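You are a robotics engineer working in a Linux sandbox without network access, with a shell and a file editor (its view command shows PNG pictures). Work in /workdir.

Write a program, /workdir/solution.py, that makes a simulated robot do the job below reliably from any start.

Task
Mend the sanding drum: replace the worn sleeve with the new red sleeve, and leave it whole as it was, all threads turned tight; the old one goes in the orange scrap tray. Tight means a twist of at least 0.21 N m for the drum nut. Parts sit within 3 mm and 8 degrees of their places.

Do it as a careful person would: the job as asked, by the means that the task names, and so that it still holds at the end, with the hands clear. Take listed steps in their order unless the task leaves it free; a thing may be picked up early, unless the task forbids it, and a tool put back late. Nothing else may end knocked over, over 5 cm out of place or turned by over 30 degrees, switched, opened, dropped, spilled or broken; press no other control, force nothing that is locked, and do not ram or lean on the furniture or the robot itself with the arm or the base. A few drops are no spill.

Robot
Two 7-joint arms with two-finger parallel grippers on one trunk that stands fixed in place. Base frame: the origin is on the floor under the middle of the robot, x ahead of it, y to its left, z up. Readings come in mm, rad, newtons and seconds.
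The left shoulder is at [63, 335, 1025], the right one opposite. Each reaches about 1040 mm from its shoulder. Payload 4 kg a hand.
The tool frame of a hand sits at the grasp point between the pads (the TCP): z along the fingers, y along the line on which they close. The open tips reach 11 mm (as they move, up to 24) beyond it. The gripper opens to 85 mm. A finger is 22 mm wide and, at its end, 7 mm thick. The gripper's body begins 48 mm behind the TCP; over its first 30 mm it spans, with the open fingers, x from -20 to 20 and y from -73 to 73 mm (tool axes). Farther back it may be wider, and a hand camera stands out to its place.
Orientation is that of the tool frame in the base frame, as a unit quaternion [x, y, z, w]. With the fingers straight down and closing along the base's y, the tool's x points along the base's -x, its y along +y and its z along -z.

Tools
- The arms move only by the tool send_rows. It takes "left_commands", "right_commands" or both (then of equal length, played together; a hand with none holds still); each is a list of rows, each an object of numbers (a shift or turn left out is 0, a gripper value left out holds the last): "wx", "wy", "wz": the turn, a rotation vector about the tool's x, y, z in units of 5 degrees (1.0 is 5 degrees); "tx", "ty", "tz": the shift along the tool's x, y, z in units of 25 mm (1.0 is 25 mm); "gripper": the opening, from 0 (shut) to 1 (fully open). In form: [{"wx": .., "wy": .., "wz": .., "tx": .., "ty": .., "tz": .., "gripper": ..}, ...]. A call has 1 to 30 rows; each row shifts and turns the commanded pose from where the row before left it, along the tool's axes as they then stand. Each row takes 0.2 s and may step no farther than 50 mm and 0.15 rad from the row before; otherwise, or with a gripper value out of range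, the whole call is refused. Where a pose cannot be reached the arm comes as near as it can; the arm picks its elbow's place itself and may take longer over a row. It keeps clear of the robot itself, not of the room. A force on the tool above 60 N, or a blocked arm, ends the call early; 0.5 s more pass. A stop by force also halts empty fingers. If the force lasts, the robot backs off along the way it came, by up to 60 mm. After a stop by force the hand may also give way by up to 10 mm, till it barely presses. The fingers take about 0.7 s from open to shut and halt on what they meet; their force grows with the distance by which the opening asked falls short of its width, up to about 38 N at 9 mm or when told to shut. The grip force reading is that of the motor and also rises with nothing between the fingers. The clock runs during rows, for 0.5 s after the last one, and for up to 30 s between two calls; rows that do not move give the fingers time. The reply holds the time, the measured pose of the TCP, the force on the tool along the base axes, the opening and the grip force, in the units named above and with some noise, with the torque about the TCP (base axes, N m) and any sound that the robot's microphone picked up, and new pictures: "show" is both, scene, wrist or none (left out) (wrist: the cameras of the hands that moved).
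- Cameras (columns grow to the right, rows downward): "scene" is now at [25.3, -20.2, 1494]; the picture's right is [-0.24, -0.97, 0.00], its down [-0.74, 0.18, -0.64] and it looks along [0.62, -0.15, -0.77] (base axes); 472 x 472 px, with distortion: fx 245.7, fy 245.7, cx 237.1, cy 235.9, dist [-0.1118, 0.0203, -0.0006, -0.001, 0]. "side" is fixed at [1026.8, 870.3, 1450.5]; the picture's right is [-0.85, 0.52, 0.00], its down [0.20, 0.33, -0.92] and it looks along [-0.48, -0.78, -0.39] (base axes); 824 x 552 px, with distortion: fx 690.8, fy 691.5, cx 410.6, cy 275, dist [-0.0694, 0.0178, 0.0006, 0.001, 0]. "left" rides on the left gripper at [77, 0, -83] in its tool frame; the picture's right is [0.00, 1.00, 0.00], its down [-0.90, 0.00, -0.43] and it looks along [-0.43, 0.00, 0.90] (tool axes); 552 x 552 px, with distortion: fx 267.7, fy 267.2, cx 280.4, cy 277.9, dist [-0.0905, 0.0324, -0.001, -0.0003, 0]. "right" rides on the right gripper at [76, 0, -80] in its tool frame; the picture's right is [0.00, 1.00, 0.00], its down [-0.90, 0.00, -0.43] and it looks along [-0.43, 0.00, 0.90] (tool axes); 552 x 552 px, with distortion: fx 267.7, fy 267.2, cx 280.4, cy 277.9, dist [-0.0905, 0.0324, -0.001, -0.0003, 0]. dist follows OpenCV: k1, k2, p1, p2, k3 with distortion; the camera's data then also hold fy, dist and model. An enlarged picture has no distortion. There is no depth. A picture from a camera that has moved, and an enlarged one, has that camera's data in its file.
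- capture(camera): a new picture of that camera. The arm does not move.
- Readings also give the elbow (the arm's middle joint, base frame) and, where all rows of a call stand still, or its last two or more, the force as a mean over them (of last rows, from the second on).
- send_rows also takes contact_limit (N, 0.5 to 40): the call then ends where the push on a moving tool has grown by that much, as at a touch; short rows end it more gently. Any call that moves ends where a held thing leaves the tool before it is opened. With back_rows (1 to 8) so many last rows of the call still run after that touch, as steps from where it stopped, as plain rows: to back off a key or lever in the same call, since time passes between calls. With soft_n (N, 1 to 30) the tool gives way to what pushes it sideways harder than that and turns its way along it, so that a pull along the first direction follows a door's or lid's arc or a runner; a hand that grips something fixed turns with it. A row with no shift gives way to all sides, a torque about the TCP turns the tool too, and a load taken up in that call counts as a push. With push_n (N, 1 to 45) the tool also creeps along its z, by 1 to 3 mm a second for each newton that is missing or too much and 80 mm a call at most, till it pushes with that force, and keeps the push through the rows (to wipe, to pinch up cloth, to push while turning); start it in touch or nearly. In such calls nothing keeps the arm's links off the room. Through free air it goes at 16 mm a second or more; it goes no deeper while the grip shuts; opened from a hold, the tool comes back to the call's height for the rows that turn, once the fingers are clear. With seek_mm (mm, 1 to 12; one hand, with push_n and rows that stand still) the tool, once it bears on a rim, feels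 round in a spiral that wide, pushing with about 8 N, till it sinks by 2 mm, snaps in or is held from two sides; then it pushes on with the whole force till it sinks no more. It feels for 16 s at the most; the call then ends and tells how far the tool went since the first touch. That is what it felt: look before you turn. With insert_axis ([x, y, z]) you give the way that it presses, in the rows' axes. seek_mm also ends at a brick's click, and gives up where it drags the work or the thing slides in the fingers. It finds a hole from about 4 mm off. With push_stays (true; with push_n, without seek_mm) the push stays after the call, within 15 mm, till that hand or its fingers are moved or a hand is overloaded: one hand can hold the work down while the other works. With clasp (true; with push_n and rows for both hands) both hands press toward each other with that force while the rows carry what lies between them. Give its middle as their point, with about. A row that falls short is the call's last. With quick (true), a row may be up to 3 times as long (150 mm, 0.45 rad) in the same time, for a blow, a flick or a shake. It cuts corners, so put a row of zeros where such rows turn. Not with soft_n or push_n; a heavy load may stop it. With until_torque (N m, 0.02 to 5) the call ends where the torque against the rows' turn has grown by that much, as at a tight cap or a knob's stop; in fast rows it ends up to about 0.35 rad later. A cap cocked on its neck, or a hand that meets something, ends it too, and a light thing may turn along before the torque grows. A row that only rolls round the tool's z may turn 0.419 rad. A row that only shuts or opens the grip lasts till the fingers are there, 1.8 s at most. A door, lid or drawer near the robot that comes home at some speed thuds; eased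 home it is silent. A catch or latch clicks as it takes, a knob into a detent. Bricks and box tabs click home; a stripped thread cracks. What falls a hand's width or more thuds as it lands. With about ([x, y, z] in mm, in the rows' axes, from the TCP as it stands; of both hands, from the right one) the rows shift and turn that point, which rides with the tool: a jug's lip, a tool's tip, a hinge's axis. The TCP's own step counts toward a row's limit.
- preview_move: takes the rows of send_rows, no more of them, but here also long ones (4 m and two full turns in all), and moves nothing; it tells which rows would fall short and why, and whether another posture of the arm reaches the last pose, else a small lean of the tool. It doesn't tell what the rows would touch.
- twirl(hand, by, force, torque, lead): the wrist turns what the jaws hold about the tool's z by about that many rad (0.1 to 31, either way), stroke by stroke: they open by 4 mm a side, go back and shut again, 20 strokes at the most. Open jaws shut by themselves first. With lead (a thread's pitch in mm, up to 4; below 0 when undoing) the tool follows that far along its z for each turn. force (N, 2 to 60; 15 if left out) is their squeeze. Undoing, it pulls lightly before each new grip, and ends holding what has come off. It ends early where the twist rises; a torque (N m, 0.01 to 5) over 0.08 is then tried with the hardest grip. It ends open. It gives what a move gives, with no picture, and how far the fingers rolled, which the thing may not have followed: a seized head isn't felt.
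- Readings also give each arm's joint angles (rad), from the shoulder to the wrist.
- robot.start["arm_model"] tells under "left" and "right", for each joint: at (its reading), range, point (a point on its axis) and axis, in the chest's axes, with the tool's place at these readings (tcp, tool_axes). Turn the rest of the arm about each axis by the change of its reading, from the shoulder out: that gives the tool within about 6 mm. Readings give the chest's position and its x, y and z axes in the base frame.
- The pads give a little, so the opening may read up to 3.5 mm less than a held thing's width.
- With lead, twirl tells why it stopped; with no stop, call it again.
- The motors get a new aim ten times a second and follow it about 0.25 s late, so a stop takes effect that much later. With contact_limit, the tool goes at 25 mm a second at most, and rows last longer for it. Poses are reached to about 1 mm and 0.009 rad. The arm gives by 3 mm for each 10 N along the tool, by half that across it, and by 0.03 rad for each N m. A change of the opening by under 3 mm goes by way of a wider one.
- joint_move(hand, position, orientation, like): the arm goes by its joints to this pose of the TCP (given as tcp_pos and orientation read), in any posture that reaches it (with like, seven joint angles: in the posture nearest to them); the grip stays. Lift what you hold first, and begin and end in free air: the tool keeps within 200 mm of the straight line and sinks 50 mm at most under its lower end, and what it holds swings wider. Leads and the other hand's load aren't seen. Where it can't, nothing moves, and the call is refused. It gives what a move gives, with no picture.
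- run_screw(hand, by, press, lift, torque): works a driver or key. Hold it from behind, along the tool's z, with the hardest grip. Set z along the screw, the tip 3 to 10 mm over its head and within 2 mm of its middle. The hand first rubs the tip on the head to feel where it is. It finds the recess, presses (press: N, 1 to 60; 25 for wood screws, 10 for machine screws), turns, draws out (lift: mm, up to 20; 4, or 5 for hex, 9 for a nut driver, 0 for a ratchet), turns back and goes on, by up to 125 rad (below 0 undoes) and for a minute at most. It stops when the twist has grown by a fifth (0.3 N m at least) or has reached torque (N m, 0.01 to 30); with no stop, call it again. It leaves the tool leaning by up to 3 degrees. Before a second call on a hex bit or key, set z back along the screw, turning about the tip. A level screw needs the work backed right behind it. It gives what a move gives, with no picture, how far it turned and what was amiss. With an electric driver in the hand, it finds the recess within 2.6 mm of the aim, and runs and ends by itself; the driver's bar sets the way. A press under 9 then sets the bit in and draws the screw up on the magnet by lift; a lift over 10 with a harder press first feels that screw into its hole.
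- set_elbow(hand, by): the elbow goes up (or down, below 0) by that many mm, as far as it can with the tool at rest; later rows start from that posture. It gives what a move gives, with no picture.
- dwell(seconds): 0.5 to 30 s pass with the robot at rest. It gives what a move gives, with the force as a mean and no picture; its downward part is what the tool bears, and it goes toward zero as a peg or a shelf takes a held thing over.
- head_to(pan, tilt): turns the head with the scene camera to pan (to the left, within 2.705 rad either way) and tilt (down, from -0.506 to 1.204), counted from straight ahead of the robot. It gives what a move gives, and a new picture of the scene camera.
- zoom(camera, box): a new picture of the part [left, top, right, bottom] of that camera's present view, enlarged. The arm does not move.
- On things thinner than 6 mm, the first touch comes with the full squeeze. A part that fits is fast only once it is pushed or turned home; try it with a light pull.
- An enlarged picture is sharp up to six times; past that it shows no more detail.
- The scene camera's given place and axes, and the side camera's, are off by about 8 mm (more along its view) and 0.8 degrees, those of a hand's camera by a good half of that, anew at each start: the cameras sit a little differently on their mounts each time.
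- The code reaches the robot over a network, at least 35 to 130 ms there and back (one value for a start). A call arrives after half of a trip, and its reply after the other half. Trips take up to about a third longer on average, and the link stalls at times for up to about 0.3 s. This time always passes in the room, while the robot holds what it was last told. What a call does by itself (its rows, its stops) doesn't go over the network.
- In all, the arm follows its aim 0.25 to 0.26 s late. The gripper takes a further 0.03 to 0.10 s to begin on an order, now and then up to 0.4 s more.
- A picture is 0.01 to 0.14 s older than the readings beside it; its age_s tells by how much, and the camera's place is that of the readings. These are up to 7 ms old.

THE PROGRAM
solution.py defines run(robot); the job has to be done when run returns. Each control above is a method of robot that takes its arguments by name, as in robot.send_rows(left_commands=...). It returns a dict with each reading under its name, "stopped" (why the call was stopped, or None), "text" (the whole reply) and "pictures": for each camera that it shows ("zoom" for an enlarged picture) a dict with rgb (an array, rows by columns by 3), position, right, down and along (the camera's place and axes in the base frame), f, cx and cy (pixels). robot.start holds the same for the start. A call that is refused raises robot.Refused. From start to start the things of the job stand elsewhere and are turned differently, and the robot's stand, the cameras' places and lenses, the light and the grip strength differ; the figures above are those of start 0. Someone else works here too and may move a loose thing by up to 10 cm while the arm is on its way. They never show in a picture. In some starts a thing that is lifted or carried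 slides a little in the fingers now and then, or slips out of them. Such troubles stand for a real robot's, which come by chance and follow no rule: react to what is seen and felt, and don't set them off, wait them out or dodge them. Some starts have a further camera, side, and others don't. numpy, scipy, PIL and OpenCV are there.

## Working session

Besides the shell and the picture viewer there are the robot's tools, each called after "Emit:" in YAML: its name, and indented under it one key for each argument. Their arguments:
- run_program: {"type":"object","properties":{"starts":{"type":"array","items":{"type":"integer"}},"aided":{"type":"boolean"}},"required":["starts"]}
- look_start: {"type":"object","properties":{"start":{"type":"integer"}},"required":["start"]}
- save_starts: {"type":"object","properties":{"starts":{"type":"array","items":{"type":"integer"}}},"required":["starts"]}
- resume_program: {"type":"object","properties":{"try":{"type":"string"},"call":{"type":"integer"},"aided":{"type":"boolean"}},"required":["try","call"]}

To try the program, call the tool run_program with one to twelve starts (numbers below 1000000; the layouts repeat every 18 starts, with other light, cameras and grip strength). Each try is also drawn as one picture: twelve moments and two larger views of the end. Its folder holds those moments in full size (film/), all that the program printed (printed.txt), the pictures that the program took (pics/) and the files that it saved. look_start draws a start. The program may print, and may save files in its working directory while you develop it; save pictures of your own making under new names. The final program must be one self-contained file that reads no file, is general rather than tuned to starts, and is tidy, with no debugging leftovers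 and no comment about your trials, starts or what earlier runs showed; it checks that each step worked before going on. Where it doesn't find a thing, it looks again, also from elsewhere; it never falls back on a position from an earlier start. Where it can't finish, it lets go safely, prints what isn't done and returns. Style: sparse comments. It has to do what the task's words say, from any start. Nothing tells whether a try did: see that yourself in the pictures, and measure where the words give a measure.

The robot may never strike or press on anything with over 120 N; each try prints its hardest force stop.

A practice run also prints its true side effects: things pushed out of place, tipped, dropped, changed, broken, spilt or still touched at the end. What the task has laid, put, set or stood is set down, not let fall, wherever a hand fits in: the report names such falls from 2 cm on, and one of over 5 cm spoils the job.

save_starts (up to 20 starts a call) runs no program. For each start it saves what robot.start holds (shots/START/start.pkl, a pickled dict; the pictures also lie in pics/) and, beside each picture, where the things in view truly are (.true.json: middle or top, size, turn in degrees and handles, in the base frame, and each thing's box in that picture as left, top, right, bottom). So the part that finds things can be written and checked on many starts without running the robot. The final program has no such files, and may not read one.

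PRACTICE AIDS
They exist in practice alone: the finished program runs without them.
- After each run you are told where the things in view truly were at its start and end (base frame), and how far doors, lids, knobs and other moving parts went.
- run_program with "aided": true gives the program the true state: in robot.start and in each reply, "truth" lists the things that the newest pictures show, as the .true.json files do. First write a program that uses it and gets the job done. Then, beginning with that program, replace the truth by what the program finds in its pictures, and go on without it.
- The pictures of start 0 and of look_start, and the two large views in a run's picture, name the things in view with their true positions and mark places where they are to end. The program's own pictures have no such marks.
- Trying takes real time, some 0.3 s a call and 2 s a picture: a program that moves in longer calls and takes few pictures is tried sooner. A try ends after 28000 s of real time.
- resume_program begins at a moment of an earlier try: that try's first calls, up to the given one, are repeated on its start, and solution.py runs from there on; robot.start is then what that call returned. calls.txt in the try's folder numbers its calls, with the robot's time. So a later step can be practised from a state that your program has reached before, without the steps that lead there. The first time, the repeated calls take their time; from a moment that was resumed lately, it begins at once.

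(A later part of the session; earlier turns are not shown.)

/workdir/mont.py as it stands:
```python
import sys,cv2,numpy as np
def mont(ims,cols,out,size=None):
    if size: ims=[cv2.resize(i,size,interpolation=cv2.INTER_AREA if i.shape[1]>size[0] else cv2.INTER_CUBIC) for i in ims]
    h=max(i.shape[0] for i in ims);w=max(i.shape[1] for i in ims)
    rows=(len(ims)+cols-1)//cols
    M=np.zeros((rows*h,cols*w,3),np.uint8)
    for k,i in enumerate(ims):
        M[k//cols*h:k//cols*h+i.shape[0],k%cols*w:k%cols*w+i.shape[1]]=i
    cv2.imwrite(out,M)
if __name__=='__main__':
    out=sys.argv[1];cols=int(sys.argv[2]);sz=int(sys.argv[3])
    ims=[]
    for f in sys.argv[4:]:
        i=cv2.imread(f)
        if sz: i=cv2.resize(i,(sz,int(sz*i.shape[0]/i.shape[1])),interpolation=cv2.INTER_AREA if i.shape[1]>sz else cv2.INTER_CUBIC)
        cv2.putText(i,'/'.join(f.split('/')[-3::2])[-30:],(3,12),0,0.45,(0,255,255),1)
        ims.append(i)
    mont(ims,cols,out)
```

Emit:
run_program:
  starts: [2,7,4]
  aided: true

```text
start 2: the program ran to its end; ended at 33 s after 38 calls; force stops 0; side effects: none; picture: runs/007_start2/film.png
truly, at the start (base frame, mm): new red sleeve middle [448.0, 172.0, 823.0], turned 109.0 degrees; blue parting ring middle [513.0, 60.0, 879.0], turned 135.0 degrees; yellow sleeve middle [513.0, 60.0, 896.0], turned 135.0 degrees; pressure plate middle [513.0, 60.0, 913.0], turned 135.0 degrees; drum nut middle [513.0, 60.0, 924.0], turned 135.0 degrees; worn sleeve middle [513.0, 60.0, 862.0], turned 135.0 degrees; scrap top [608.0, -35.0, 814.0], turned 135.0 degrees; drum arbor middle [513.0, 60.0, 870.0], turned 135.0 degrees; orange scrap tray middle [608.0, -35.0, 824.0], turned 135.0 degrees; drum repair board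 middle [491.0, 39.0, 819.0], turned 135.0 degrees; hilt button middle [683.0, 167.0, 839.0], slid to -0.0 (shut 0.0, open 2.0); wooden mallet middle [693.0, 424.0, 829.0], turned -139.0 degrees
truly, at the end (base frame, mm): new red sleeve middle [448.0, 172.0, 823.0], turned 109.0 degrees; blue parting ring middle [513.0, 60.0, 879.0], turned 135.0 degrees; yellow sleeve middle [513.0, 60.0, 896.0], turned 135.0 degrees; pressure plate middle [513.0, 60.0, 913.0], turned 135.0 degrees; drum nut middle [513.0, 60.0, 924.0], turned 135.0 degrees; worn sleeve middle [513.0, 60.0, 862.0], turned 135.0 degrees; scrap top [608.0, -35.0, 814.0], turned 135.0 degrees; drum arbor middle [513.0, 60.0, 870.0], turned 135.0 degrees; drum repair board middle [491.0, 39.0, 819.0], turned 135.0 degrees; orange scrap tray middle [608.0, -35.0, 824.0], turned 135.0 degrees; hilt button middle [683.0, 167.0, 839.0], slid to -0.0 (shut 0.0, open 2.0); prop hilt middle [721.0, 132.0, 818.0], turned 138.0 degrees; paste wax tin lid middle [778.0, 226.0, 830.0], turned 135.0 degrees; paste wax tin middle [778.0, 226.0, 816.0], turned 135.0 degrees; wooden mallet middle [693.0, 424.0, 829.0], turned -139.0 degrees
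truly, parts that move: hilt button slides from 0 (shut) to 2 (open) mm: -0 at the start, -0 to -0 on the way, -0 at the end
w 85.2 0.0 q7 2.175 
send_rows [0, -0.3, 0] t 12.8 [513.9, 59.4, 970.6] err [ 0.3 -0.6 -0.4] [0. 0. 0.] F [-0.2, -0.4, 0.3] M [0.01, 0.0, -0.02] w 85.2 0.0 q7 2.175 
send_rows [-0.6, 0, 0] t 13.5 [513.9, 59.4, 970.6] err [ 0.9 -0.6 -0.4] [0. 0. 0.] F [-0.2, 0.1, -0.3] M [-0.02, 0.0, -0.01] w 85.2 0.1 q7 2.175 
send_rows [0, 0, -1] t 14.3 [513.9, 59.5, 969.7] err [ 0.9 -0.5 -0.3] [0. 0. 0.] F [0.3, 0.0, -0.7] M [0.0, -0.01, 0.0] w 85.2 0.1 q7 2.175 
send_rows [0, 0, 1] t 15.0 [513.7, 59.5, 970.5] err [ 0.7 -0.5 -0.5] [0. 0. 0.] F [-0.5, 0.8, 0.7] M [-0.01, -0.01, 0.03] w 85.2 0.0 q7 2.175 
   snap c1c [ 76.9  -0.7 -83.7]
send_rows roll t 17.1 [512.9, 59.8, 970.4] err [-0.1 -0.2 -0.6] [-0.    0.16 -0.16] F [-0.9, -0.4, -0.2] M [-0.04, 0.0, 0.05] w 85.2 0.0 q7 1.093 
   snap c2 [ 76.2   -0.35 -83.2 ]
send_rows roll t 19.2 [513.4, 59.9, 970.8] err [ 0.4 -0.1 -0.2] [ 0.23 -0.11 -0.11] F [0.2, 0.7, 0.3] M [-0.01, 0.01, 0.01] w 85.2 0.1 q7 -0.284 
   snap c3 [ 76.67   0.41 -83.55]
send_rows roll t 21.4 [514.0, 60.2, 970.1] err [ 1.   0.2 -0.9] [ 0.   -0.16 -0.16] F [-0.4, 0.8, 0.1] M [-0.04, 0.04, -0.02] w 85.2 0.1 q7 -1.761 
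   snap c4 [ 77.4    0.34 -83.8 ]
send_rows  t 22.8 [513.1, 59.8, 1061.0] err [ 0.1 -0.2  0. ] [ 0.08 -0.08  0.16] F [0.6, -0.1, 0.3] M [0.0, 0.02, 0.01] w 85.2 0.0 q7 -1.881 
   snap c5 [ 77.78   0.1  -83.51]
send_rows roll t 24.7 [513.9, 60.2, 1061.5] err [0.9 0.2 0.5] [0.11 0.   0.11] F [0.0, 1.2, 0.2] M [0.0, 0.02, -0.01] w 85.2 0.0 q7 -0.646 
   snap c6 [ 76.8    0.59 -83.7 ]
send_rows  t 26.2 [512.1, 36.1, 986.3] err [-0.9  -0.53  0.04] [0.15 0.07 0.25] F [-0.7, -0.8, -0.4] M [0.07, 0.0, -0.01] w 85.2 0.1 q7 -0.25 
   snap c7 [ 76.97   0.15 -83.96]
send_rows  t 28.4 [512.9, 79.5, 984.9] err [-0.1  -3.87 -1.36] [ 2.75 -0.09  0.14] F [-1.3, -0.1, -0.5] M [0.02, -0.06, -0.02] w 85.2 0.1 q7 -0.705 
   snap c8 [ 76.39   0.73 -83.55]
send_rows  t 30.1 [512.7, 57.7, 963.6] err [-0.3 -2.3 -2.4] [ 2.52 -0.    0.23] F [-0.4, 0.1, -0.4] M [0.01, 0.03, 0.0] w 0.1 32.2 q7 -0.604 
send_rows  t 32.2 [513.0, 58.3, 954.5] err [ 0.  -1.7  5.5] [2.52 0.   0.23] F [-0.3, 1.1, 0.2] M [0.01, -0.01, -0.04] w 0.1 32.8 q7 -0.602 stopped in row 8 (right hand): the force on the tool changed by as much as was asked; the commanded pose now lies on the row's line, as far along as the tool got
send_rows  t 33.4 [512.9, 58.2, 954.6] err [-0.1 -0.1  0.1] [2.52 0.   0.23] F [0.8, 0.6, -0.4] M [0.0, 0.02, 0.01] w 0.1 32.4 q7 -0.602 
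   snap touch [ 76.79   0.63 -83.7 ]

start 7: the program ran to its end; ended at 34 s after 38 calls; force stops 0; side effects: sd nut is still touched; picture: runs/007_start7/film.png
truly, at the start (base frame, mm): new red sleeve middle [468.0, 125.0, 823.0], turned -15.0 degrees; blue parting ring middle [455.0, 30.0, 879.0], turned 90.0 degrees; yellow sleeve middle [455.0, 30.0, 896.0], turned 90.0 degrees; pressure plate middle [455.0, 30.0, 913.0], turned 90.0 degrees; drum nut middle [455.0, 30.0, 924.0], turned 90.0 degrees; worn sleeve middle [455.0, 30.0, 862.0], turned 90.0 degrees; scrap top [455.0, -105.0, 814.0], turned 90.0 degrees; drum arbor middle [455.0, 30.0, 870.0], turned 90.0 degrees; orange scrap tray middle [455.0, -105.0, 824.0], turned 90.0 degrees; drum repair board middle [425.0, 30.0, 819.0], turned 90.0 degrees; hilt button middle [651.0, -15.0, 839.0], slid to -0.0 (shut 0.0, open 2.0); prop hilt middle [653.0, -66.0, 818.0], turned 93.0 degrees
truly, at the end (base frame, mm): new red sleeve middle [468.0, 125.0, 823.0], turned -15.0 degrees; blue parting ring middle [455.0, 30.0, 879.0], turned 90.0 degrees; yellow sleeve middle [455.0, 30.0, 896.0], turned 90.0 degrees; pressure plate middle [455.0, 30.0, 913.0], turned 90.0 degrees; drum nut middle [455.0, 30.0, 924.0], turned 90.0 degrees; worn sleeve middle [455.0, 30.0, 862.0], turned 90.0 degrees; scrap top [455.0, -105.0, 814.0], turned 90.0 degrees; drum arbor middle [455.0, 30.0, 870.0], turned 90.0 degrees; drum repair board middle [425.0, 30.0, 819.0], turned 90.0 degrees; orange scrap tray middle [455.0, -105.0, 824.0], turned 90.0 degrees; hilt button middle [651.0, -15.0, 839.0], slid to -0.0 (shut 0.0, open 2.0); prop hilt middle [653.0, -66.0, 818.0], turned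 93.0 degrees; paste wax tin lid middle [760.0, -40.0, 830.0], turned 90.0 degrees; paste wax tin middle [760.0, -40.0, 816.0], turned 90.0 degrees; wooden mallet middle [840.0, 160.0, 829.0], turned 176.0 degrees
truly, parts that move: hilt button slides from 0 (shut) to 2 (open) mm: -0 at the start, -0 to -0 on the way, -0 at the end
0 q7 2.142 
send_rows [0, -0.3, 0] t 13.2 [455.8, 30.6, 969.8] err [ 0.2  0.6 -1.2] [0. 0. 0.] F [-0.4, -0.2, 0.6] M [-0.02, 0.0, 0.0] w 85.3 0.0 q7 2.142 
send_rows [-0.6, 0, 0] t 14.0 [454.7, 30.5, 970.9] err [-0.3  0.5 -0.1] [0.   0.   0.11] F [-0.1, -0.8, 0.1] M [0.0, 0.02, 0.02] w 85.3 0.1 q7 2.14 
send_rows [0, 0, -1] t 14.8 [454.9, 29.6, 969.8] err [-0.1 -0.4 -0.2] [0. 0. 0.] F [0.7, -0.6, -0.3] M [-0.04, 0.0, 0.01] w 85.3 0.0 q7 2.142 
send_rows [0, 0, 1] t 15.6 [456.1, 29.6, 971.3] err [ 1.1 -0.4  0.3] [0. 0. 0.] F [0.0, -0.5, -0.3] M [-0.02, -0.01, -0.02] w 85.3 0.0 q7 2.143 
   snap c1c [ 77.    0.7 -83.1]
send_rows roll t 18.1 [455.8, 29.8, 971.4] err [ 0.8 -0.2  0.4] [-0.16 -0.16  0.16] F [-0.4, -0.1, 0.1] M [-0.02, 0.03, -0.05] w 85.3 0.1 q7 1.134 
   snap c2 [ 77.47   0.05 -83.12]
send_rows roll t 20.2 [455.4, 29.6, 970.6] err [ 0.4 -0.4 -0.4] [ 0.11 -0.11 -0.  ] F [-0.3, -1.0, -0.1] M [0.0, 0.01, 0.0] w 85.3 0.1 q7 -0.14 
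   snap c3 [ 77.07  -0.77 -83.44]
send_rows roll t 22.3 [455.7, 28.9, 970.4] err [ 0.7 -1.1 -0.6] [ 0.16 -0.16 -0.16] F [0.4, 0.4, 0.5] M [0.01, -0.02, 0.0] w 85.3 0.1 q7 -1.578 
   snap c4 [ 76.36  -0.55 -83.32]
send_rows  t 24.4 [454.1, 30.5, 1060.7] err [-0.9  0.5 -0.3] [ 0.24 -0.24  0.16] F [-1.7, 0.2, -0.4] M [0.01, -0.02, 0.02] w 85.3 0.0 q7 -1.723 
   snap c5 [ 76.65  -0.84 -83.42]
send_rows roll t 26.2 [455.2, 30.8, 1062.0] err [0.2 0.8 1. ] [0.11 0.   0.23] F [-0.4, -0.3, -0.1] M [-0.01, 0.0, -0.01] w 85.3 0.1 q7 -0.641 
   snap c6 [ 77.     0.24 -83.  ]
send_rows  t 27.6 [454.1, 6.2, 987.1] err [-0.9  -0.43  0.84] [-0.07 -0.05  0.22] F [0.4, 0.8, 0.3] M [0.04, 0.01, 0.01] w 85.3 0.0 q7 -0.204 
   snap c7 [ 77.04  -0.48 -83.07]
send_rows  t 29.5 [455.4, 51.9, 986.3] err [ 0.4  -1.47  0.04] [ 0.07 -0.27 -0.18] F [0.5, -0.7, 0.8] M [0.03, 0.05, 0.02] w 85.3 0.1 q7 -0.757 
   snap c8 [ 76.96  -0.93 -83.66]
send_rows  t 31.0 [453.5, 29.5, 965.6] err [-1.5 -0.5 -0.4] [ 0.11  0.11 -0.11] F [-0.2, -1.0, -0.5] M [0.02, -0.02, -0.01] w 0.0 32.3 q7 -0.62 
send_rows  t 33.1 [455.2, 30.3, 954.5] err [0.2 0.3 5.5] [-0.    0.11 -0.11] F [-0.8, -0.1, 1.0] M [-0.01, -0.03, -0.01] w 0.0 31.9 q7 -0.616 stopped in row 8 (right hand): the force on the tool changed by as much as was asked; the commanded pose now lies on the row's line, as far along as the tool got
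send_rows  t 34.3 [455.2, 30.3, 954.5] err [0. 0. 0.] [-0.    0.11 -0.11] F [0.0, 0.2, -0.5] M [0.01, -0.01, 0.0] w 0.0 31.7 q7 -0.616 
   snap touch [ 77.33  -0.65 -83.65]

start 4: the program ran to its end; ended at 42 s after 38 calls; force stops 0; side effects: none; picture: runs/007_start4/film.png
truly, at the start (base frame, mm): new red sleeve middle [554.0, 69.0, 823.0], turned 164.0 degrees; blue parting ring middle [654.0, -11.0, 879.0], turned 135.0 degrees; yellow sleeve middle [654.0, -11.0, 896.0], turned 135.0 degrees; pressure plate middle [654.0, -11.0, 913.0], turned 135.0 degrees; drum nut middle [654.0, -11.0, 924.0], turned 135.0 degrees; worn sleeve middle [654.0, -11.0, 862.0], turned 135.0 degrees; scrap top [750.0, -106.0, 814.0], turned 135.0 degrees; drum arbor middle [654.0, -11.0, 870.0], turned 135.0 degrees; drum repair board middle [633.0, -32.0, 819.0], turned 135.0 degrees
truly, at the end (base frame, mm): new red sleeve middle [554.0, 69.0, 823.0], turned 164.0 degrees; blue parting ring middle [654.0, -11.0, 879.0], turned 135.0 degrees; yellow sleeve middle [654.0, -11.0, 896.0], turned 135.0 degrees; pressure plate middle [654.0, -11.0, 913.0], turned 135.0 degrees; drum nut middle [654.0, -11.0, 924.0], turned 135.0 degrees; worn sleeve middle [654.0, -11.0, 862.0], turned 135.0 degrees; scrap top [750.0, -106.0, 814.0], turned 135.0 degrees; drum arbor middle [654.0, -11.0, 870.0], turned 135.0 degrees; drum repair board middle [633.0, -32.0, 819.0], turned 135.0 degrees; orange scrap tray middle [750.0, -106.0, 824.0], turned 135.0 degrees; hilt button middle [824.0, 96.0, 839.0], slid to -0.0 (shut 0.0, open 2.0); prop hilt middle [862.0, 62.0, 818.0], turned 138.0 degrees; paste wax tin lid middle [919.0, 156.0, 830.0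], turned 135.0 degrees; paste wax tin middle [919.0, 156.0, 816.0], turned 135.0 degrees; wooden mallet middle [834.0, 354.0, 829.0], turned -139.0 degrees
truly, parts that move: hilt button slides from 0 (shut) to 2 (open) mm: -0 at the start, -0 to -0 on the way, -0 at the end
 -28.3, 1019.3] err [-51.  -17.6  48.3] [0. 0. 0.] F [0.2, 0.3, 0.1] M [-0.01, 0.04, 0.01] w 85.5 0.1 q7 2.63 
send_rows [0, -0.3, 0] t 14.3 [603.6, -28.3, 1019.3] err [-51.  -17.3  48.3] [0. 0. 0.] F [-0.4, 0.0, 0.3] M [0.0, -0.01, -0.02] w 85.5 0.0 q7 2.63 
send_rows [-0.6, 0, 0] t 15.2 [603.6, -28.3, 1019.3] err [-50.4 -17.3  48.3] [0. 0. 0.] F [0.8, -1.4, 0.7] M [-0.03, 0.0, -0.06] w 85.5 0.0 q7 2.63 
send_rows [0, 0, -1] t 16.1 [603.6, -28.3, 1019.3] err [-50.4 -17.3  49.3] [0. 0. 0.] F [0.4, -0.6, -0.6] M [0.02, 0.0, -0.01] w 85.5 0.0 q7 2.63 
send_rows [0, 0, 1] t 16.9 [603.6, -28.3, 1019.3] err [-50.4 -17.3  48.3] [0. 0. 0.] F [0.7, 0.1, 0.4] M [0.0, -0.01, -0.02] w 85.5 0.1 q7 2.63 
   snap c1c [ 77.3  -0.4 -83.5]
send_rows roll t 19.3 [602.8, -29.2, 1019.3] err [-51.2 -18.2  48.3] [ 0.    0.   -0.16] F [-0.3, -0.1, -0.1] M [-0.01, 0.01, 0.01] w 85.5 0.0 q7 1.244 
   snap c2 [ 76.7   -0.72 -83.8 ]
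send_rows roll t 21.6 [602.8, -28.7, 1019.6] err [-51.2 -17.7  48.6] [ 0.11 -0.11 -0.34] F [0.6, -0.1, -0.3] M [0.0, -0.01, 0.02] w 85.5 0.0 q7 -0.236 
   snap c3 [ 76.57   0.07 -83.55]
send_rows roll t 24.0 [602.7, -28.9, 1019.6] err [-51.3 -17.9  48.6] [ 0.08 -0.41 -0.16] F [0.0, 0.4, 0.0] M [0.02, 0.03, 0.0] w 85.5 0.0 q7 -1.724 
   snap c4 [ 77.18   0.19 -83.01]
send_rows  t 27.7 [602.6, -28.2, 1109.9] err [-51.4 -17.2  48.9] [ 0.08 -0.57 -0.  ] F [-0.1, -0.4, -0.1] M [-0.01, 0.0, -0.02] w 85.5 0.1 q7 -2.065 
   snap c5 [ 77.08   0.38 -82.82]
send_rows roll t 30.3 [602.1, -29.1, 1108.7] err [-51.9 -18.1  47.7] [ 0.23 -0.11  0.34] F [0.9, 0.2, -1.6] M [-0.01, 0.06, 0.01] w 85.5 0.0 q7 -0.494 
   snap c6 [ 76.27   0.32 -83.45]
send_rows  t 33.0 [602.9, -50.5, 1034.5] err [-51.1  -16.13  48.24] [-0.07 -0.43 -0.2 ] F [0.9, 0.5, -0.3] M [0.01, 0.0, 0.0] w 85.5 0.0 q7 -0.291 
   snap c7 [ 76.59   0.06 -83.4 ]
send_rows  t 35.3 [602.8, -14.7, 1033.6] err [-51.2  -27.07  47.34] [ 9.36 -0.47 -0.02] F [0.0, -0.3, 0.2] M [0.0, 0.0, 0.0] w 85.5 0.1 q7 -0.51 
   snap c8 [ 76.35  -0.18 -84.06]
send_rows  t 37.8 [601.4, -35.5, 1009.7] err [-52.6 -24.5  43.7] [ 9.06 -0.57 -0.  ] F [0.2, -0.5, 0.8] M [0.0, 0.0, 0.0] w 0.0 26.2 q7 -0.365 
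send_rows  t 40.4 [603.0, -32.5, 994.1] err [-51.  -21.5  45.1] [ 9.06 -0.57 -0.  ] F [-0.1, -0.2, 0.9] M [0.01, 0.01, -0.02] w 0.0 25.9 q7 -0.363 
send_rows  t 41.6 [603.1, -32.6, 994.5] err [-50.9 -21.6  45.5] [ 9.18 -0.69  0.11] F [-0.2, 0.2, -0.3] M [-0.01, -0.02, -0.01] w 0.0 26.3 q7 -0.363 
   snap touch [ 76.39   0.3  -83.29]
```

```bash
cd /workdir; for r in runs/00[789]*; do echo $r; ls -l --time-style=full-iso $r | awk '{print $7,$9}' | sort | cut -c1-8,19- | tr '\n' ';'; echo; done; cut -c1-190 runs/007*/printed.txt
```

```text
runs/007_start2
 ;00:00:00 calls.txt;00:00:00 film.png;19:12:22 solution.py;19:12:32 survey.pkl;19:12:33 scene.pkl;19:12:35 survey_z.pkl;19:12:37 c0.pkl;19:12:41 c1.pkl;19:12:43 c1b.pkl;19:12:52 c1c.pkl;19:12:57 c2.pkl;19:13:01 c3.pkl;19:13:04 c4.pkl;19:13:08 c5.pkl;19:13:12 c6.pkl;19:13:15 c7.pkl;19:13:19 c8.pkl;19:13:30 pics;19:13:30 printed.txt;19:13:30 touch.pkl;19:13:40 film;
runs/007_start4
 ;00:00:00 calls.txt;00:00:00 film.png;19:12:24 solution.py;19:12:33 survey.pkl;19:12:34 scene.pkl;19:12:35 survey_z.pkl;19:12:39 c0.pkl;19:12:43 c1.pkl;19:12:46 c1b.pkl;19:12:55 c1c.pkl;19:12:59 c2.pkl;19:13:04 c3.pkl;19:13:08 c4.pkl;19:13:14 c5.pkl;19:13:18 c6.pkl;19:13:23 c7.pkl;19:13:27 c8.pkl;19:13:37 pics;19:13:37 printed.txt;19:13:37 touch.pkl;19:13:47 film;
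runs/007_start7
 ;00:00:00 calls.txt;00:00:00 film.png;19:12:22 solution.py;19:12:30 survey.pkl;19:12:32 scene.pkl;19:12:33 survey_z.pkl;19:12:37 c0.pkl;19:12:39 c1.pkl;19:12:42 c1b.pkl;19:12:52 c1c.pkl;19:12:56 c2.pkl;19:13:00 c3.pkl;19:13:04 c4.pkl;19:13:08 c5.pkl;19:13:12 c6.pkl;19:13:15 c7.pkl;19:13:19 c8.pkl;19:13:31 pics;19:13:31 printed.txt;19:13:31 touch.pkl;19:14:14 film;
send_rows  t 3.6 [329.4, 330.5, 1199.0] err [-0.6  0.5 -1. ] [-0.11  0.    0.  ] F [0.1, -0.3, -0.6] M [0.0, -0.02, -0.01] w 85.3 0.0 q7 3.061 
send_rows  t 5.2 [450.7, 39.8, 1119.2] err [-0.3  0.8 -0.8] [-0.23  0.11 -0.11] F [-0.2, 0.4, -1.2] M [-0.01, 0.02, -0.01] w 85.2 0.0 q7 2.161 
   snap survey [ 77.07  -0.59 -83.14]
   snap survey_z [ 77.67  -0.79 -84.24]
send_rows  t 6.6 [513.3, 60.6, 1059.8] err [ 0.3  0.6 -1.2] [0.   0.11 0.11] F [-0.6, 0.1, -0.6] M [-0.01, -0.05, 0.03] w 85.2 0.1 q7 2.236 
   snap c0 [ 76.97  -0.75 -83.35]
send_rows  t 7.8 [512.9, 59.5, 970.8] err [-0.1 -0.5 -0.2] [ 0.   -0.11  0.  ] F [-0.6, -0.9, 0.1] M [0.0, -0.03, -0.02] w 85.2 0.0 q7 2.173 
   snap c1 [ 76.93  -0.8  -83.55]
dwell  t 8.9 [512.9, 59.5, 970.7] err [-0.1 -0.5 -0.3] [0. 0. 0.] F [0.0, 1.0, 0.8] M [0.02, -0.01, -0.02] w 85.2 0.0 q7 2.173 
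   snap c1b [ 77.1  -0.8 -83.4]
send_rows zero t 9.8 [512.9, 59.5, 970.7] err [-0.1 -0.5 -0.3] [0. 0. 0.] F [-0.7, 0.6, 0.3] M [0.01, 0.02, 0.0] w 85.2 0.1 q7 2.173 
send_rows [0.3, 0, 0] t 10.5 [513.9, 59.4, 970.6] err [ 0.6 -0.6 -0.4] [0. 0. 0.] F [-0.1, 1.1, 0.1] M [0.0, -0.03, 0.0] w 85.2 0.0 q7 2.175 
send_rows [0.3, 0, 0] t 11.3 [513.9, 59.4, 970.6] err [ 0.3 -0.6 -0.4] [0. 0. 0.] F [-0.6, -0.3, -0.2] M [0.0, 0.04, -0.01] w 85.2 0.0 q7 2.175 
send_rows [0, 0.3, 0] t 12.0 [513.9, 59.4, 970.7] err [ 0.3 -0.9 -0.3] [0. 0. 0.] F [0.5, -0.2, 0.8] M [0.0, 0.0, 0.01] w 85.2 0.0 q7 2.175 
send_rows [0, -0.3, 0] t 12.8 [513.9, 59.4, 970.6] err [ 0.3 -0.6 -0.4] [0. 0. 0.] F [-0.2, -0.4, 0.3] M [0.01, 0.0, -0.02] w 85.2 0.0 q7 2.175 
send_rows [-0.6, 0, 0] t 13.5 [513.9, 59.4, 970.6] err [ 0.9 -0.6 -0.4] [0. 0. 0.] F [-0.2, 0.1, -0.3] M [-0.02, 0.0, -0.01] w 85.2 0.1 q7 2.175 
send_rows [0, 0, -1] t 14.3 [513.9, 59.5, 969.7] err [ 0.9 -0.5 -0.3] [0. 0. 0.] F [0.3, 0.0, -0.7] M [0.0, -0.01, 0.0] w 85.2 0.1 q7 2.175 
send_rows [0, 0, 1] t 15.0 [513.7, 59.5, 970.5] err [ 0.7 -0.5 -0.5] [0. 0. 0.] F [-0.5, 0.8, 0.7] M [-0.01, -0.01, 0.03] w 85.2 0.0 q7 2.175 
   snap c1c [ 76.9  -0.7 -83.7]
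send_rows roll t 17.1 [512.9, 59.8, 970.4] err [-0.1 -0.2 -0.6] [-0.    0.16 -0.16] F [-0.9, -0.4, -0.2] M [-0.04, 0.0, 0.05] w 85.2 0.0 q7 1.093 
   snap c2 [ 76.2   -0.35 -83.2 ]
send_rows roll t 19.2 [513.4, 59.9, 970.8] err [ 0.4 -0.1 -0.2] [ 0.23 -0.11 -0.11] F [0.2, 0.7, 0.3] M [-0.01, 0.01, 0.01] w 85.2 0.1 q7 -0.284 
   snap c3 [ 76.67   0.41 -83.55]
send_rows roll t 21.4 [514.0, 60.2, 970.1] err [ 1.   0.2 -0.9] [ 0.   -0.16 -0.16] F [-0.4, 0.8, 0.1] M [-0.04, 0.04, -0.02] w 85.2 0.1 q7 -1.761 
   snap c4 [ 77.4    0.34 -83.8 ]
send_rows  t 22.8 [513.1, 59.8, 1061.0] err [ 0.1 -0.2  0. ] [ 0.08 -0.08  0.16] F [0.6, -0.1, 0.3] M [0.0, 0.02, 0.01] w 85.2 0.0 q7 -1.881 
   snap c5 [ 77.78   0.1  -83.51]
send_rows roll t 24.7 [513.9, 60.2, 1061.5] err [0.9 0.2 0.5] [0.11 0.   0.11] F [0.0, 1.2, 0.2] M [0.0, 0.02, -0.01] w 85.2 0.0 q7 -0.646 
   snap c6 [ 76.8    0.59 -83.7 ]
send_rows  t 26.2 [512.1, 36.1, 986.3] err [-0.9  -0.53  0.04] [0.15 0.07 0.25] F [-0.7, -0.8, -0.4] M [0.07, 0.0, -0.01] w 85.2 0.1 q7 -0.25 
   snap c7 [ 76.97   0.15 -83.96]
send_rows  t 28.4 [512.9, 79.5, 984.9] err [-0.1  -3.87 -1.36] [ 2.75 -0.09  0.14] F [-1.3, -0.1, -0.5] M [0.02, -0.06, -0.02] w 85.2 0.1 q7 -0.705 
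   snap c8 [ 76.39   0.73 -83.55]
send_rows  t 30.1 [512.7, 57.7, 963.6] err [-0.3 -2.3 -2.4] [ 2.52 -0.    0.23] F [-0.4, 0.1, -0.4] M [0.01, 0.03, 0.0] w 0.1 32.2 q7 -0.604 
send_rows  t 32.2 [513.0, 58.3, 954.5] err [ 0.  -1.7  5.5] [2.52 0.   0.23] F [-0.3, 1.1, 0.2] M [0.01, -0.01, -0.04] w 0.1 32.8 q7 -0.602 stopped in row 8 (right hand): the force on the to
send_rows  t 33.4 [512.9, 58.2, 954.6] err [-0.1 -0.1  0.1] [2.52 0.   0.23] F [0.8, 0.6, -0.4] M [0.0, 0.02, 0.01] w 0.1 32.4 q7 -0.602 
   snap touch [ 76.79   0.63 -83.7 ]
send_rows  t 2.5 [328.2, 329.0, 1201.4] err [-1.8 -1.   1.4] [-0.11  0.    0.  ] F [0.8, 0.8, -0.1] M [-0.01, -0.02, 0.01] w 85.3 0.1 q7 3.058 
send_rows  t 4.6 [592.9, -31.9, 1120.1] err [-0.1  0.1  0.1] [0.11 0.11 0.  ] F [-0.3, 0.1, 0.3] M [0.01, 0.0, -0.02] w 85.5 0.0 q7 2.578 
   snap survey [ 77.37   0.17 -82.55]
   snap survey_z [ 77.37  -0.13 -82.95]
send_rows  t 7.0 [602.2, -28.9, 1108.7] err [-51.8 -17.9  47.7] [ 0.11 -0.11  0.  ] F [-0.4, 0.3, 0.1] M [0.01, 0.03, -0.02] w 85.5 0.0 q7 2.634 
   snap c0 [ 77.03  -0.23 -83.45]
send_rows  t 8.6 [603.6, -28.3, 1019.5] err [-50.4 -17.3  48.5] [0. 0. 0.] F [-0.2, -0.4, 0.2] M [0.03, -0.01, -0.02] w 85.5 0.1 q7 2.63 
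   snap c1 [ 77.3  -0.3 -83.3]
dwell  t 9.9 [603.6, -28.3, 1019.3] err [-50.4 -17.3  48.3] [0. 0. 0.] F [0.6, 0.1, 0.2] M [-0.01, 0.0, -0.03] w 85.5 0.1 q7 2.63 
   snap c1b [ 77.3  -0.4 -83.5]
send_rows zero t 11.0 [603.6, -28.3, 1019.3] err [-50.4 -17.3  48.3] [0. 0. 0.] F [-0.2, -0.1, -0.3] M [0.0, -0.01, 0.03] w 85.5 0.0 q7 2.63 
send_rows [0.3, 0, 0] t 11.8 [603.6, -28.3, 1019.3] err [-50.7 -17.3  48.3] [0. 0. 0.] F [-0.8, 0.3, -0.3] M [-0.02, 0.02, 0.01] w 85.5 0.0 q7 2.63 
send_rows [0.3, 0, 0] t 12.6 [603.6, -28.3, 1019.3] err [-51.  -17.3  48.3] [0. 0. 0.] F [0.1, 0.4, -0.5] M [0.02, 0.01, 0.04] w 85.5 0.1 q7 2.63 
send_rows [0, 0.3, 0] t 13.5 [603.6, -28.3, 1019.3] err [-51.  -17.6  48.3] [0. 0. 0.] F [0.2, 0.3, 0.1] M [-0.01, 0.04, 0.01] w 85.5 0.1 q7 2.63 
send_rows [0, -0.3, 0] t 14.3 [603.6, -28.3, 1019.3] err [-51.  -17.3  48.3] [0. 0. 0.] F [-0.4, 0.0, 0.3] M [0.0, -0.01, -0.02] w 85.5 0.0 q7 2.63 
send_rows [-0.6, 0, 0] t 15.2 [603.6, -28.3, 1019.3] err [-50.4 -17.3  48.3] [0. 0. 0.] F [0.8, -1.4, 0.7] M [-0.03, 0.0, -0.06] w 85.5 0.0 q7 2.63 
send_rows [0, 0, -1] t 16.1 [603.6, -28.3, 1019.3] err [-50.4 -17.3  49.3] [0. 0. 0.] F [0.4, -0.6, -0.6] M [0.02, 0.0, -0.01] w 85.5 0.0 q7 2.63 
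send_rows [0, 0, 1] t 16.9 [603.6, -28.3, 1019.3] err [-50.4 -17.3  48.3] [0. 0. 0.] F [0.7, 0.1, 0.4] M [0.0, -0.01, -0.02] w 85.5 0.1 q7 2.63 
   snap c1c [ 77.3  -0.4 -83.5]
send_rows roll t 19.3 [602.8, -29.2, 1019.3] err [-51.2 -18.2  48.3] [ 0.    0.   -0.16] F [-0.3, -0.1, -0.1] M [-0.01, 0.01, 0.01] w 85.5 0.0 q7 1.244 
   snap c2 [ 76.7   -0.72 -83.8 ]
send_rows roll t 21.6 [602.8, -28.7, 1019.6] err [-51.2 -17.7  48.6] [ 0.11 -0.11 -0.34] F [0.6, -0.1, -0.3] M [0.0, -0.01, 0.02] w 85.5 0.0 q7 -0.236 
   snap c3 [ 76.57   0.07 -83.55]
send_rows roll t 24.0 [602.7, -28.9, 1019.6] err [-51.3 -17.9  48.6] [ 0.08 -0.41 -0.16] F [0.0, 0.4, 0.0] M [0.02, 0.03, 0.0] w 85.5 0.0 q7 -1.724 
   snap c4 [ 77.18   0.19 -83.01]
send_rows  t 27.7 [602.6, -28.2, 1109.9] err [-51.4 -17.2  48.9] [ 0.08 -0.57 -0.  ] F [-0.1, -0.4, -0.1] M [-0.01, 0.0, -0.02] w 85.5 0.1 q7 -2.065 
   snap c5 [ 77.08   0.38 -82.82]
send_rows roll t 30.3 [602.1, -29.1, 1108.7] err [-51.9 -18.1  47.7] [ 0.23 -0.11  0.34] F [0.9, 0.2, -1.6] M [-0.01, 0.06, 0.01] w 85.5 0.0 q7 -0.494 
   snap c6 [ 76.27   0.32 -83.45]
send_rows  t 33.0 [602.9, -50.5, 1034.5] err [-51.1  -16.13  48.24] [-0.07 -0.43 -0.2 ] F [0.9, 0.5, -0.3] M [0.01, 0.0, 0.0] w 85.5 0.0 q7 -0.291 
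   snap c7 [ 76.59   0.06 -83.4 ]
send_rows  t 35.3 [602.8, -14.7, 1033.6] err [-51.2  -27.07  47.34] [ 9.36 -0.47 -0.02] F [0.0, -0.3, 0.2] M [0.0, 0.0, 0.0] w 85.5 0.1 q7 -0.51 
   snap c8 [ 76.35  -0.18 -84.06]
send_rows  t 37.8 [601.4, -35.5, 1009.7] err [-52.6 -24.5  43.7] [ 9.06 -0.57 -0.  ] F [0.2, -0.5, 0.8] M [0.0, 0.0, 0.0] w 0.0 26.2 q7 -0.365 
send_rows  t 40.4 [603.0, -32.5, 994.1] err [-51.  -21.5  45.1] [ 9.06 -0.57 -0.  ] F [-0.1, -0.2, 0.9] M [0.01, 0.01, -0.02] w 0.0 25.9 q7 -0.363 
send_rows  t 41.6 [603.1, -32.6, 994.5] err [-50.9 -21.6  45.5] [ 9.18 -0.69  0.11] F [-0.2, 0.2, -0.3] M [-0.01, -0.02, -0.01] w 0.0 26.3 q7 -0.363 
   snap touch [ 76.39   0.3  -83.29]
send_rows  t 2.1 [329.4, 331.7, 1200.3] err [-0.6  1.7  0.3] [-0.11  0.    0.  ] F [-0.3, 0.0, -0.1] M [-0.02, 0.01, 0.02] w 85.1 0.0 q7 3.063 
send_rows  t 4.4 [385.3, 31.5, 1118.7] err [ 0.3  1.5 -1.3] [0. 0. 0.] F [0.0, 0.2, 0.3] M [0.0, -0.01, -0.02] w 85.3 0.0 q7 2.1 
   snap survey [ 76.7   0.1 -83.7]
   snap survey_z [ 76.7   0.1 -83.7]
send_rows  t 6.7 [454.9, 30.8, 1062.0] err [-0.1  0.8  1. ] [0.   0.   0.11] F [0.2, -0.3, -0.5] M [0.02, 0.03, 0.02] w 85.3 0.0 q7 2.185 
   snap c0 [ 76.6    0.55 -83.4 ]
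send_rows  t 8.0 [454.8, 30.2, 968.1] err [-0.2  0.2 -2.9] [-0.11  0.    0.  ] F [-0.8, 0.4, -0.4] M [-0.02, 0.0, -0.01] w 85.3 0.0 q7 2.14 
   snap c1 [ 76.5    0.43 -83.8 ]
dwell  t 9.2 [454.5, 30.6, 969.0] err [-0.5  0.6 -2. ] [0. 0. 0.] F [0.1, -0.2, 0.5] M [0.0, 0.01, -0.02] w 85.3 0.1 q7 2.14 
   snap c1b [ 76.4   0.3 -83.4]
send_rows zero t 10.1 [454.5, 30.6, 968.9] err [-0.5  0.6 -2.1] [0.   0.   0.11] F [0.1, 0.9, -0.6] M [0.04, 0.0, -0.01] w 85.3 0.0 q7 2.14 
send_rows [0.3, 0, 0] t 10.8 [454.5, 30.6, 968.9] err [-0.8  0.6 -2.1] [0.   0.   0.11] F [-0.3, 0.4, 0.0] M [-0.02, 0.0, -0.03] w 85.3 0.0 q7 2.14 
send_rows [0.3, 0, 0] t 11.6 [455.5, 30.7, 968.7] err [-0.1  0.7 -2.3] [0. 0. 0.] F [0.5, 0.1, -0.6] M [-0.02, -0.01, 0.0] w 85.3 0.1 q7 2.142 
send_rows [0, 0.3, 0] t 12.4 [455.8, 30.7, 969.8] err [ 0.2  0.4 -1.2] [0. 0. 0.] F [-1.0, 0.4, 0.5] M [0.0, 0.02, 0.0] w 85.3 0.0 q7 2.142 
send_rows [0, -0.3, 0] t 13.2 [455.8, 30.6, 969.8] err [ 0.2  0.6 -1.2] [0. 0. 0.] F [-0.4, -0.2, 0.6] M [-0.02, 0.0, 0.0] w 85.3 0.0 q7 2.142 
send_rows [-0.6, 0, 0] t 14.0 [454.7, 30.5, 970.9] err [-0.3  0.5 -0.1] [0.   0.   0.11] F [-0.1, -0.8, 0.1] M [0.0, 0.02, 0.02] w 85.3 0.1 q7 2.14 
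send_rows [0, 0, -1] t 14.8 [454.9, 29.6, 969.8] err [-0.1 -0.4 -0.2] [0. 0. 0.] F [0.7, -0.6, -0.3] M [-0.04, 0.0, 0.01] w 85.3 0.0 q7 2.142 
send_rows [0, 0, 1] t 15.6 [456.1, 29.6, 971.3] err [ 1.1 -0.4  0.3] [0. 0. 0.] F [0.0, -0.5, -0.3] M [-0.02, -0.01, -0.02] w 85.3 0.0 q7 2.143 
   snap c1c [ 77.    0.7 -83.1]
send_rows roll t 18.1 [455.8, 29.8, 971.4] err [ 0.8 -0.2  0.4] [-0.16 -0.16  0.16] F [-0.4, -0.1, 0.1] M [-0.02, 0.03, -0.05] w 85.3 0.1 q7 1.134 
   snap c2 [ 77.47   0.05 -83.12]
send_rows roll t 20.2 [455.4, 29.6, 970.6] err [ 0.4 -0.4 -0.4] [ 0.11 -0.11 -0.  ] F [-0.3, -1.0, -0.1] M [0.0, 0.01, 0.0] w 85.3 0.1 q7 -0.14 
   snap c3 [ 77.07  -0.77 -83.44]
send_rows roll t 22.3 [455.7, 28.9, 970.4] err [ 0.7 -1.1 -0.6] [ 0.16 -0.16 -0.16] F [0.4, 0.4, 0.5] M [0.01, -0.02, 0.0] w 85.3 0.1 q7 -1.578 
   snap c4 [ 76.36  -0.55 -83.32]
send_rows  t 24.4 [454.1, 30.5, 1060.7] err [-0.9  0.5 -0.3] [ 0.24 -0.24  0.16] F [-1.7, 0.2, -0.4] M [0.01, -0.02, 0.02] w 85.3 0.0 q7 -1.723 
   snap c5 [ 76.65  -0.84 -83.42]
send_rows roll t 26.2 [455.2, 30.8, 1062.0] err [0.2 0.8 1. ] [0.11 0.   0.23] F [-0.4, -0.3, -0.1] M [-0.01, 0.0, -0.01] w 85.3 0.1 q7 -0.641 
   snap c6 [ 77.     0.24 -83.  ]
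send_rows  t 27.6 [454.1, 6.2, 987.1] err [-0.9  -0.43  0.84] [-0.07 -0.05  0.22] F [0.4, 0.8, 0.3] M [0.04, 0.01, 0.01] w 85.3 0.0 q7 -0.204 
   snap c7 [ 77.04  -0.48 -83.07]
send_rows  t 29.5 [455.4, 51.9, 986.3] err [ 0.4  -1.47  0.04] [ 0.07 -0.27 -0.18] F [0.5, -0.7, 0.8] M [0.03, 0.05, 0.02] w 85.3 0.1 q7 -0.757 
   snap c8 [ 76.96  -0.93 -83.66]
send_rows  t 31.0 [453.5, 29.5, 965.6] err [-1.5 -0.5 -0.4] [ 0.11  0.11 -0.11] F [-0.2, -1.0, -0.5] M [0.02, -0.02, -0.01] w 0.0 32.3 q7 -0.62 
send_rows  t 33.1 [455.2, 30.3, 954.5] err [0.2 0.3 5.5] [-0.    0.11 -0.11] F [-0.8, -0.1, 1.0] M [-0.01, -0.03, -0.01] w 0.0 31.9 q7 -0.616 stopped in row 8 (right hand): the force on the 
send_rows  t 34.3 [455.2, 30.3, 954.5] err [0. 0. 0.] [-0.    0.11 -0.11] F [0.0, 0.2, -0.5] M [0.01, -0.01, 0.0] w 0.0 31.7 q7 -0.616 
   snap touch [ 77.33  -0.65 -83.65]
```

```bash
cd /workdir; cat > pm.py <<'E'
import sys,pickle,cv2,glob
from mont import mont
out,cols,sz=sys.argv[1],int(sys.argv[2]),int(sys.argv[3]);ims=[]
for f in sys.argv[4:]:
    i=pickle.load(open(f,'rb'))['pic']['rgb'][...,::-1].copy()
    i=cv2.resize(i,(sz,int(sz*i.shape[0]/i.shape[1])),interpolation=cv2.INTER_AREA)
    cv2.putText(i,f[5:],(3,12),0,0.4,(0,255,255),1);ims.append(i)
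mont(ims,cols,out)
E
python3 pm.py v/a.png 6 310 $(for s in 2 7 4; do for t in survey survey_z c1 c2 c3 c4; do echo runs/007_start$s/$t.pkl; done; done)
```

```text
(no output)
```

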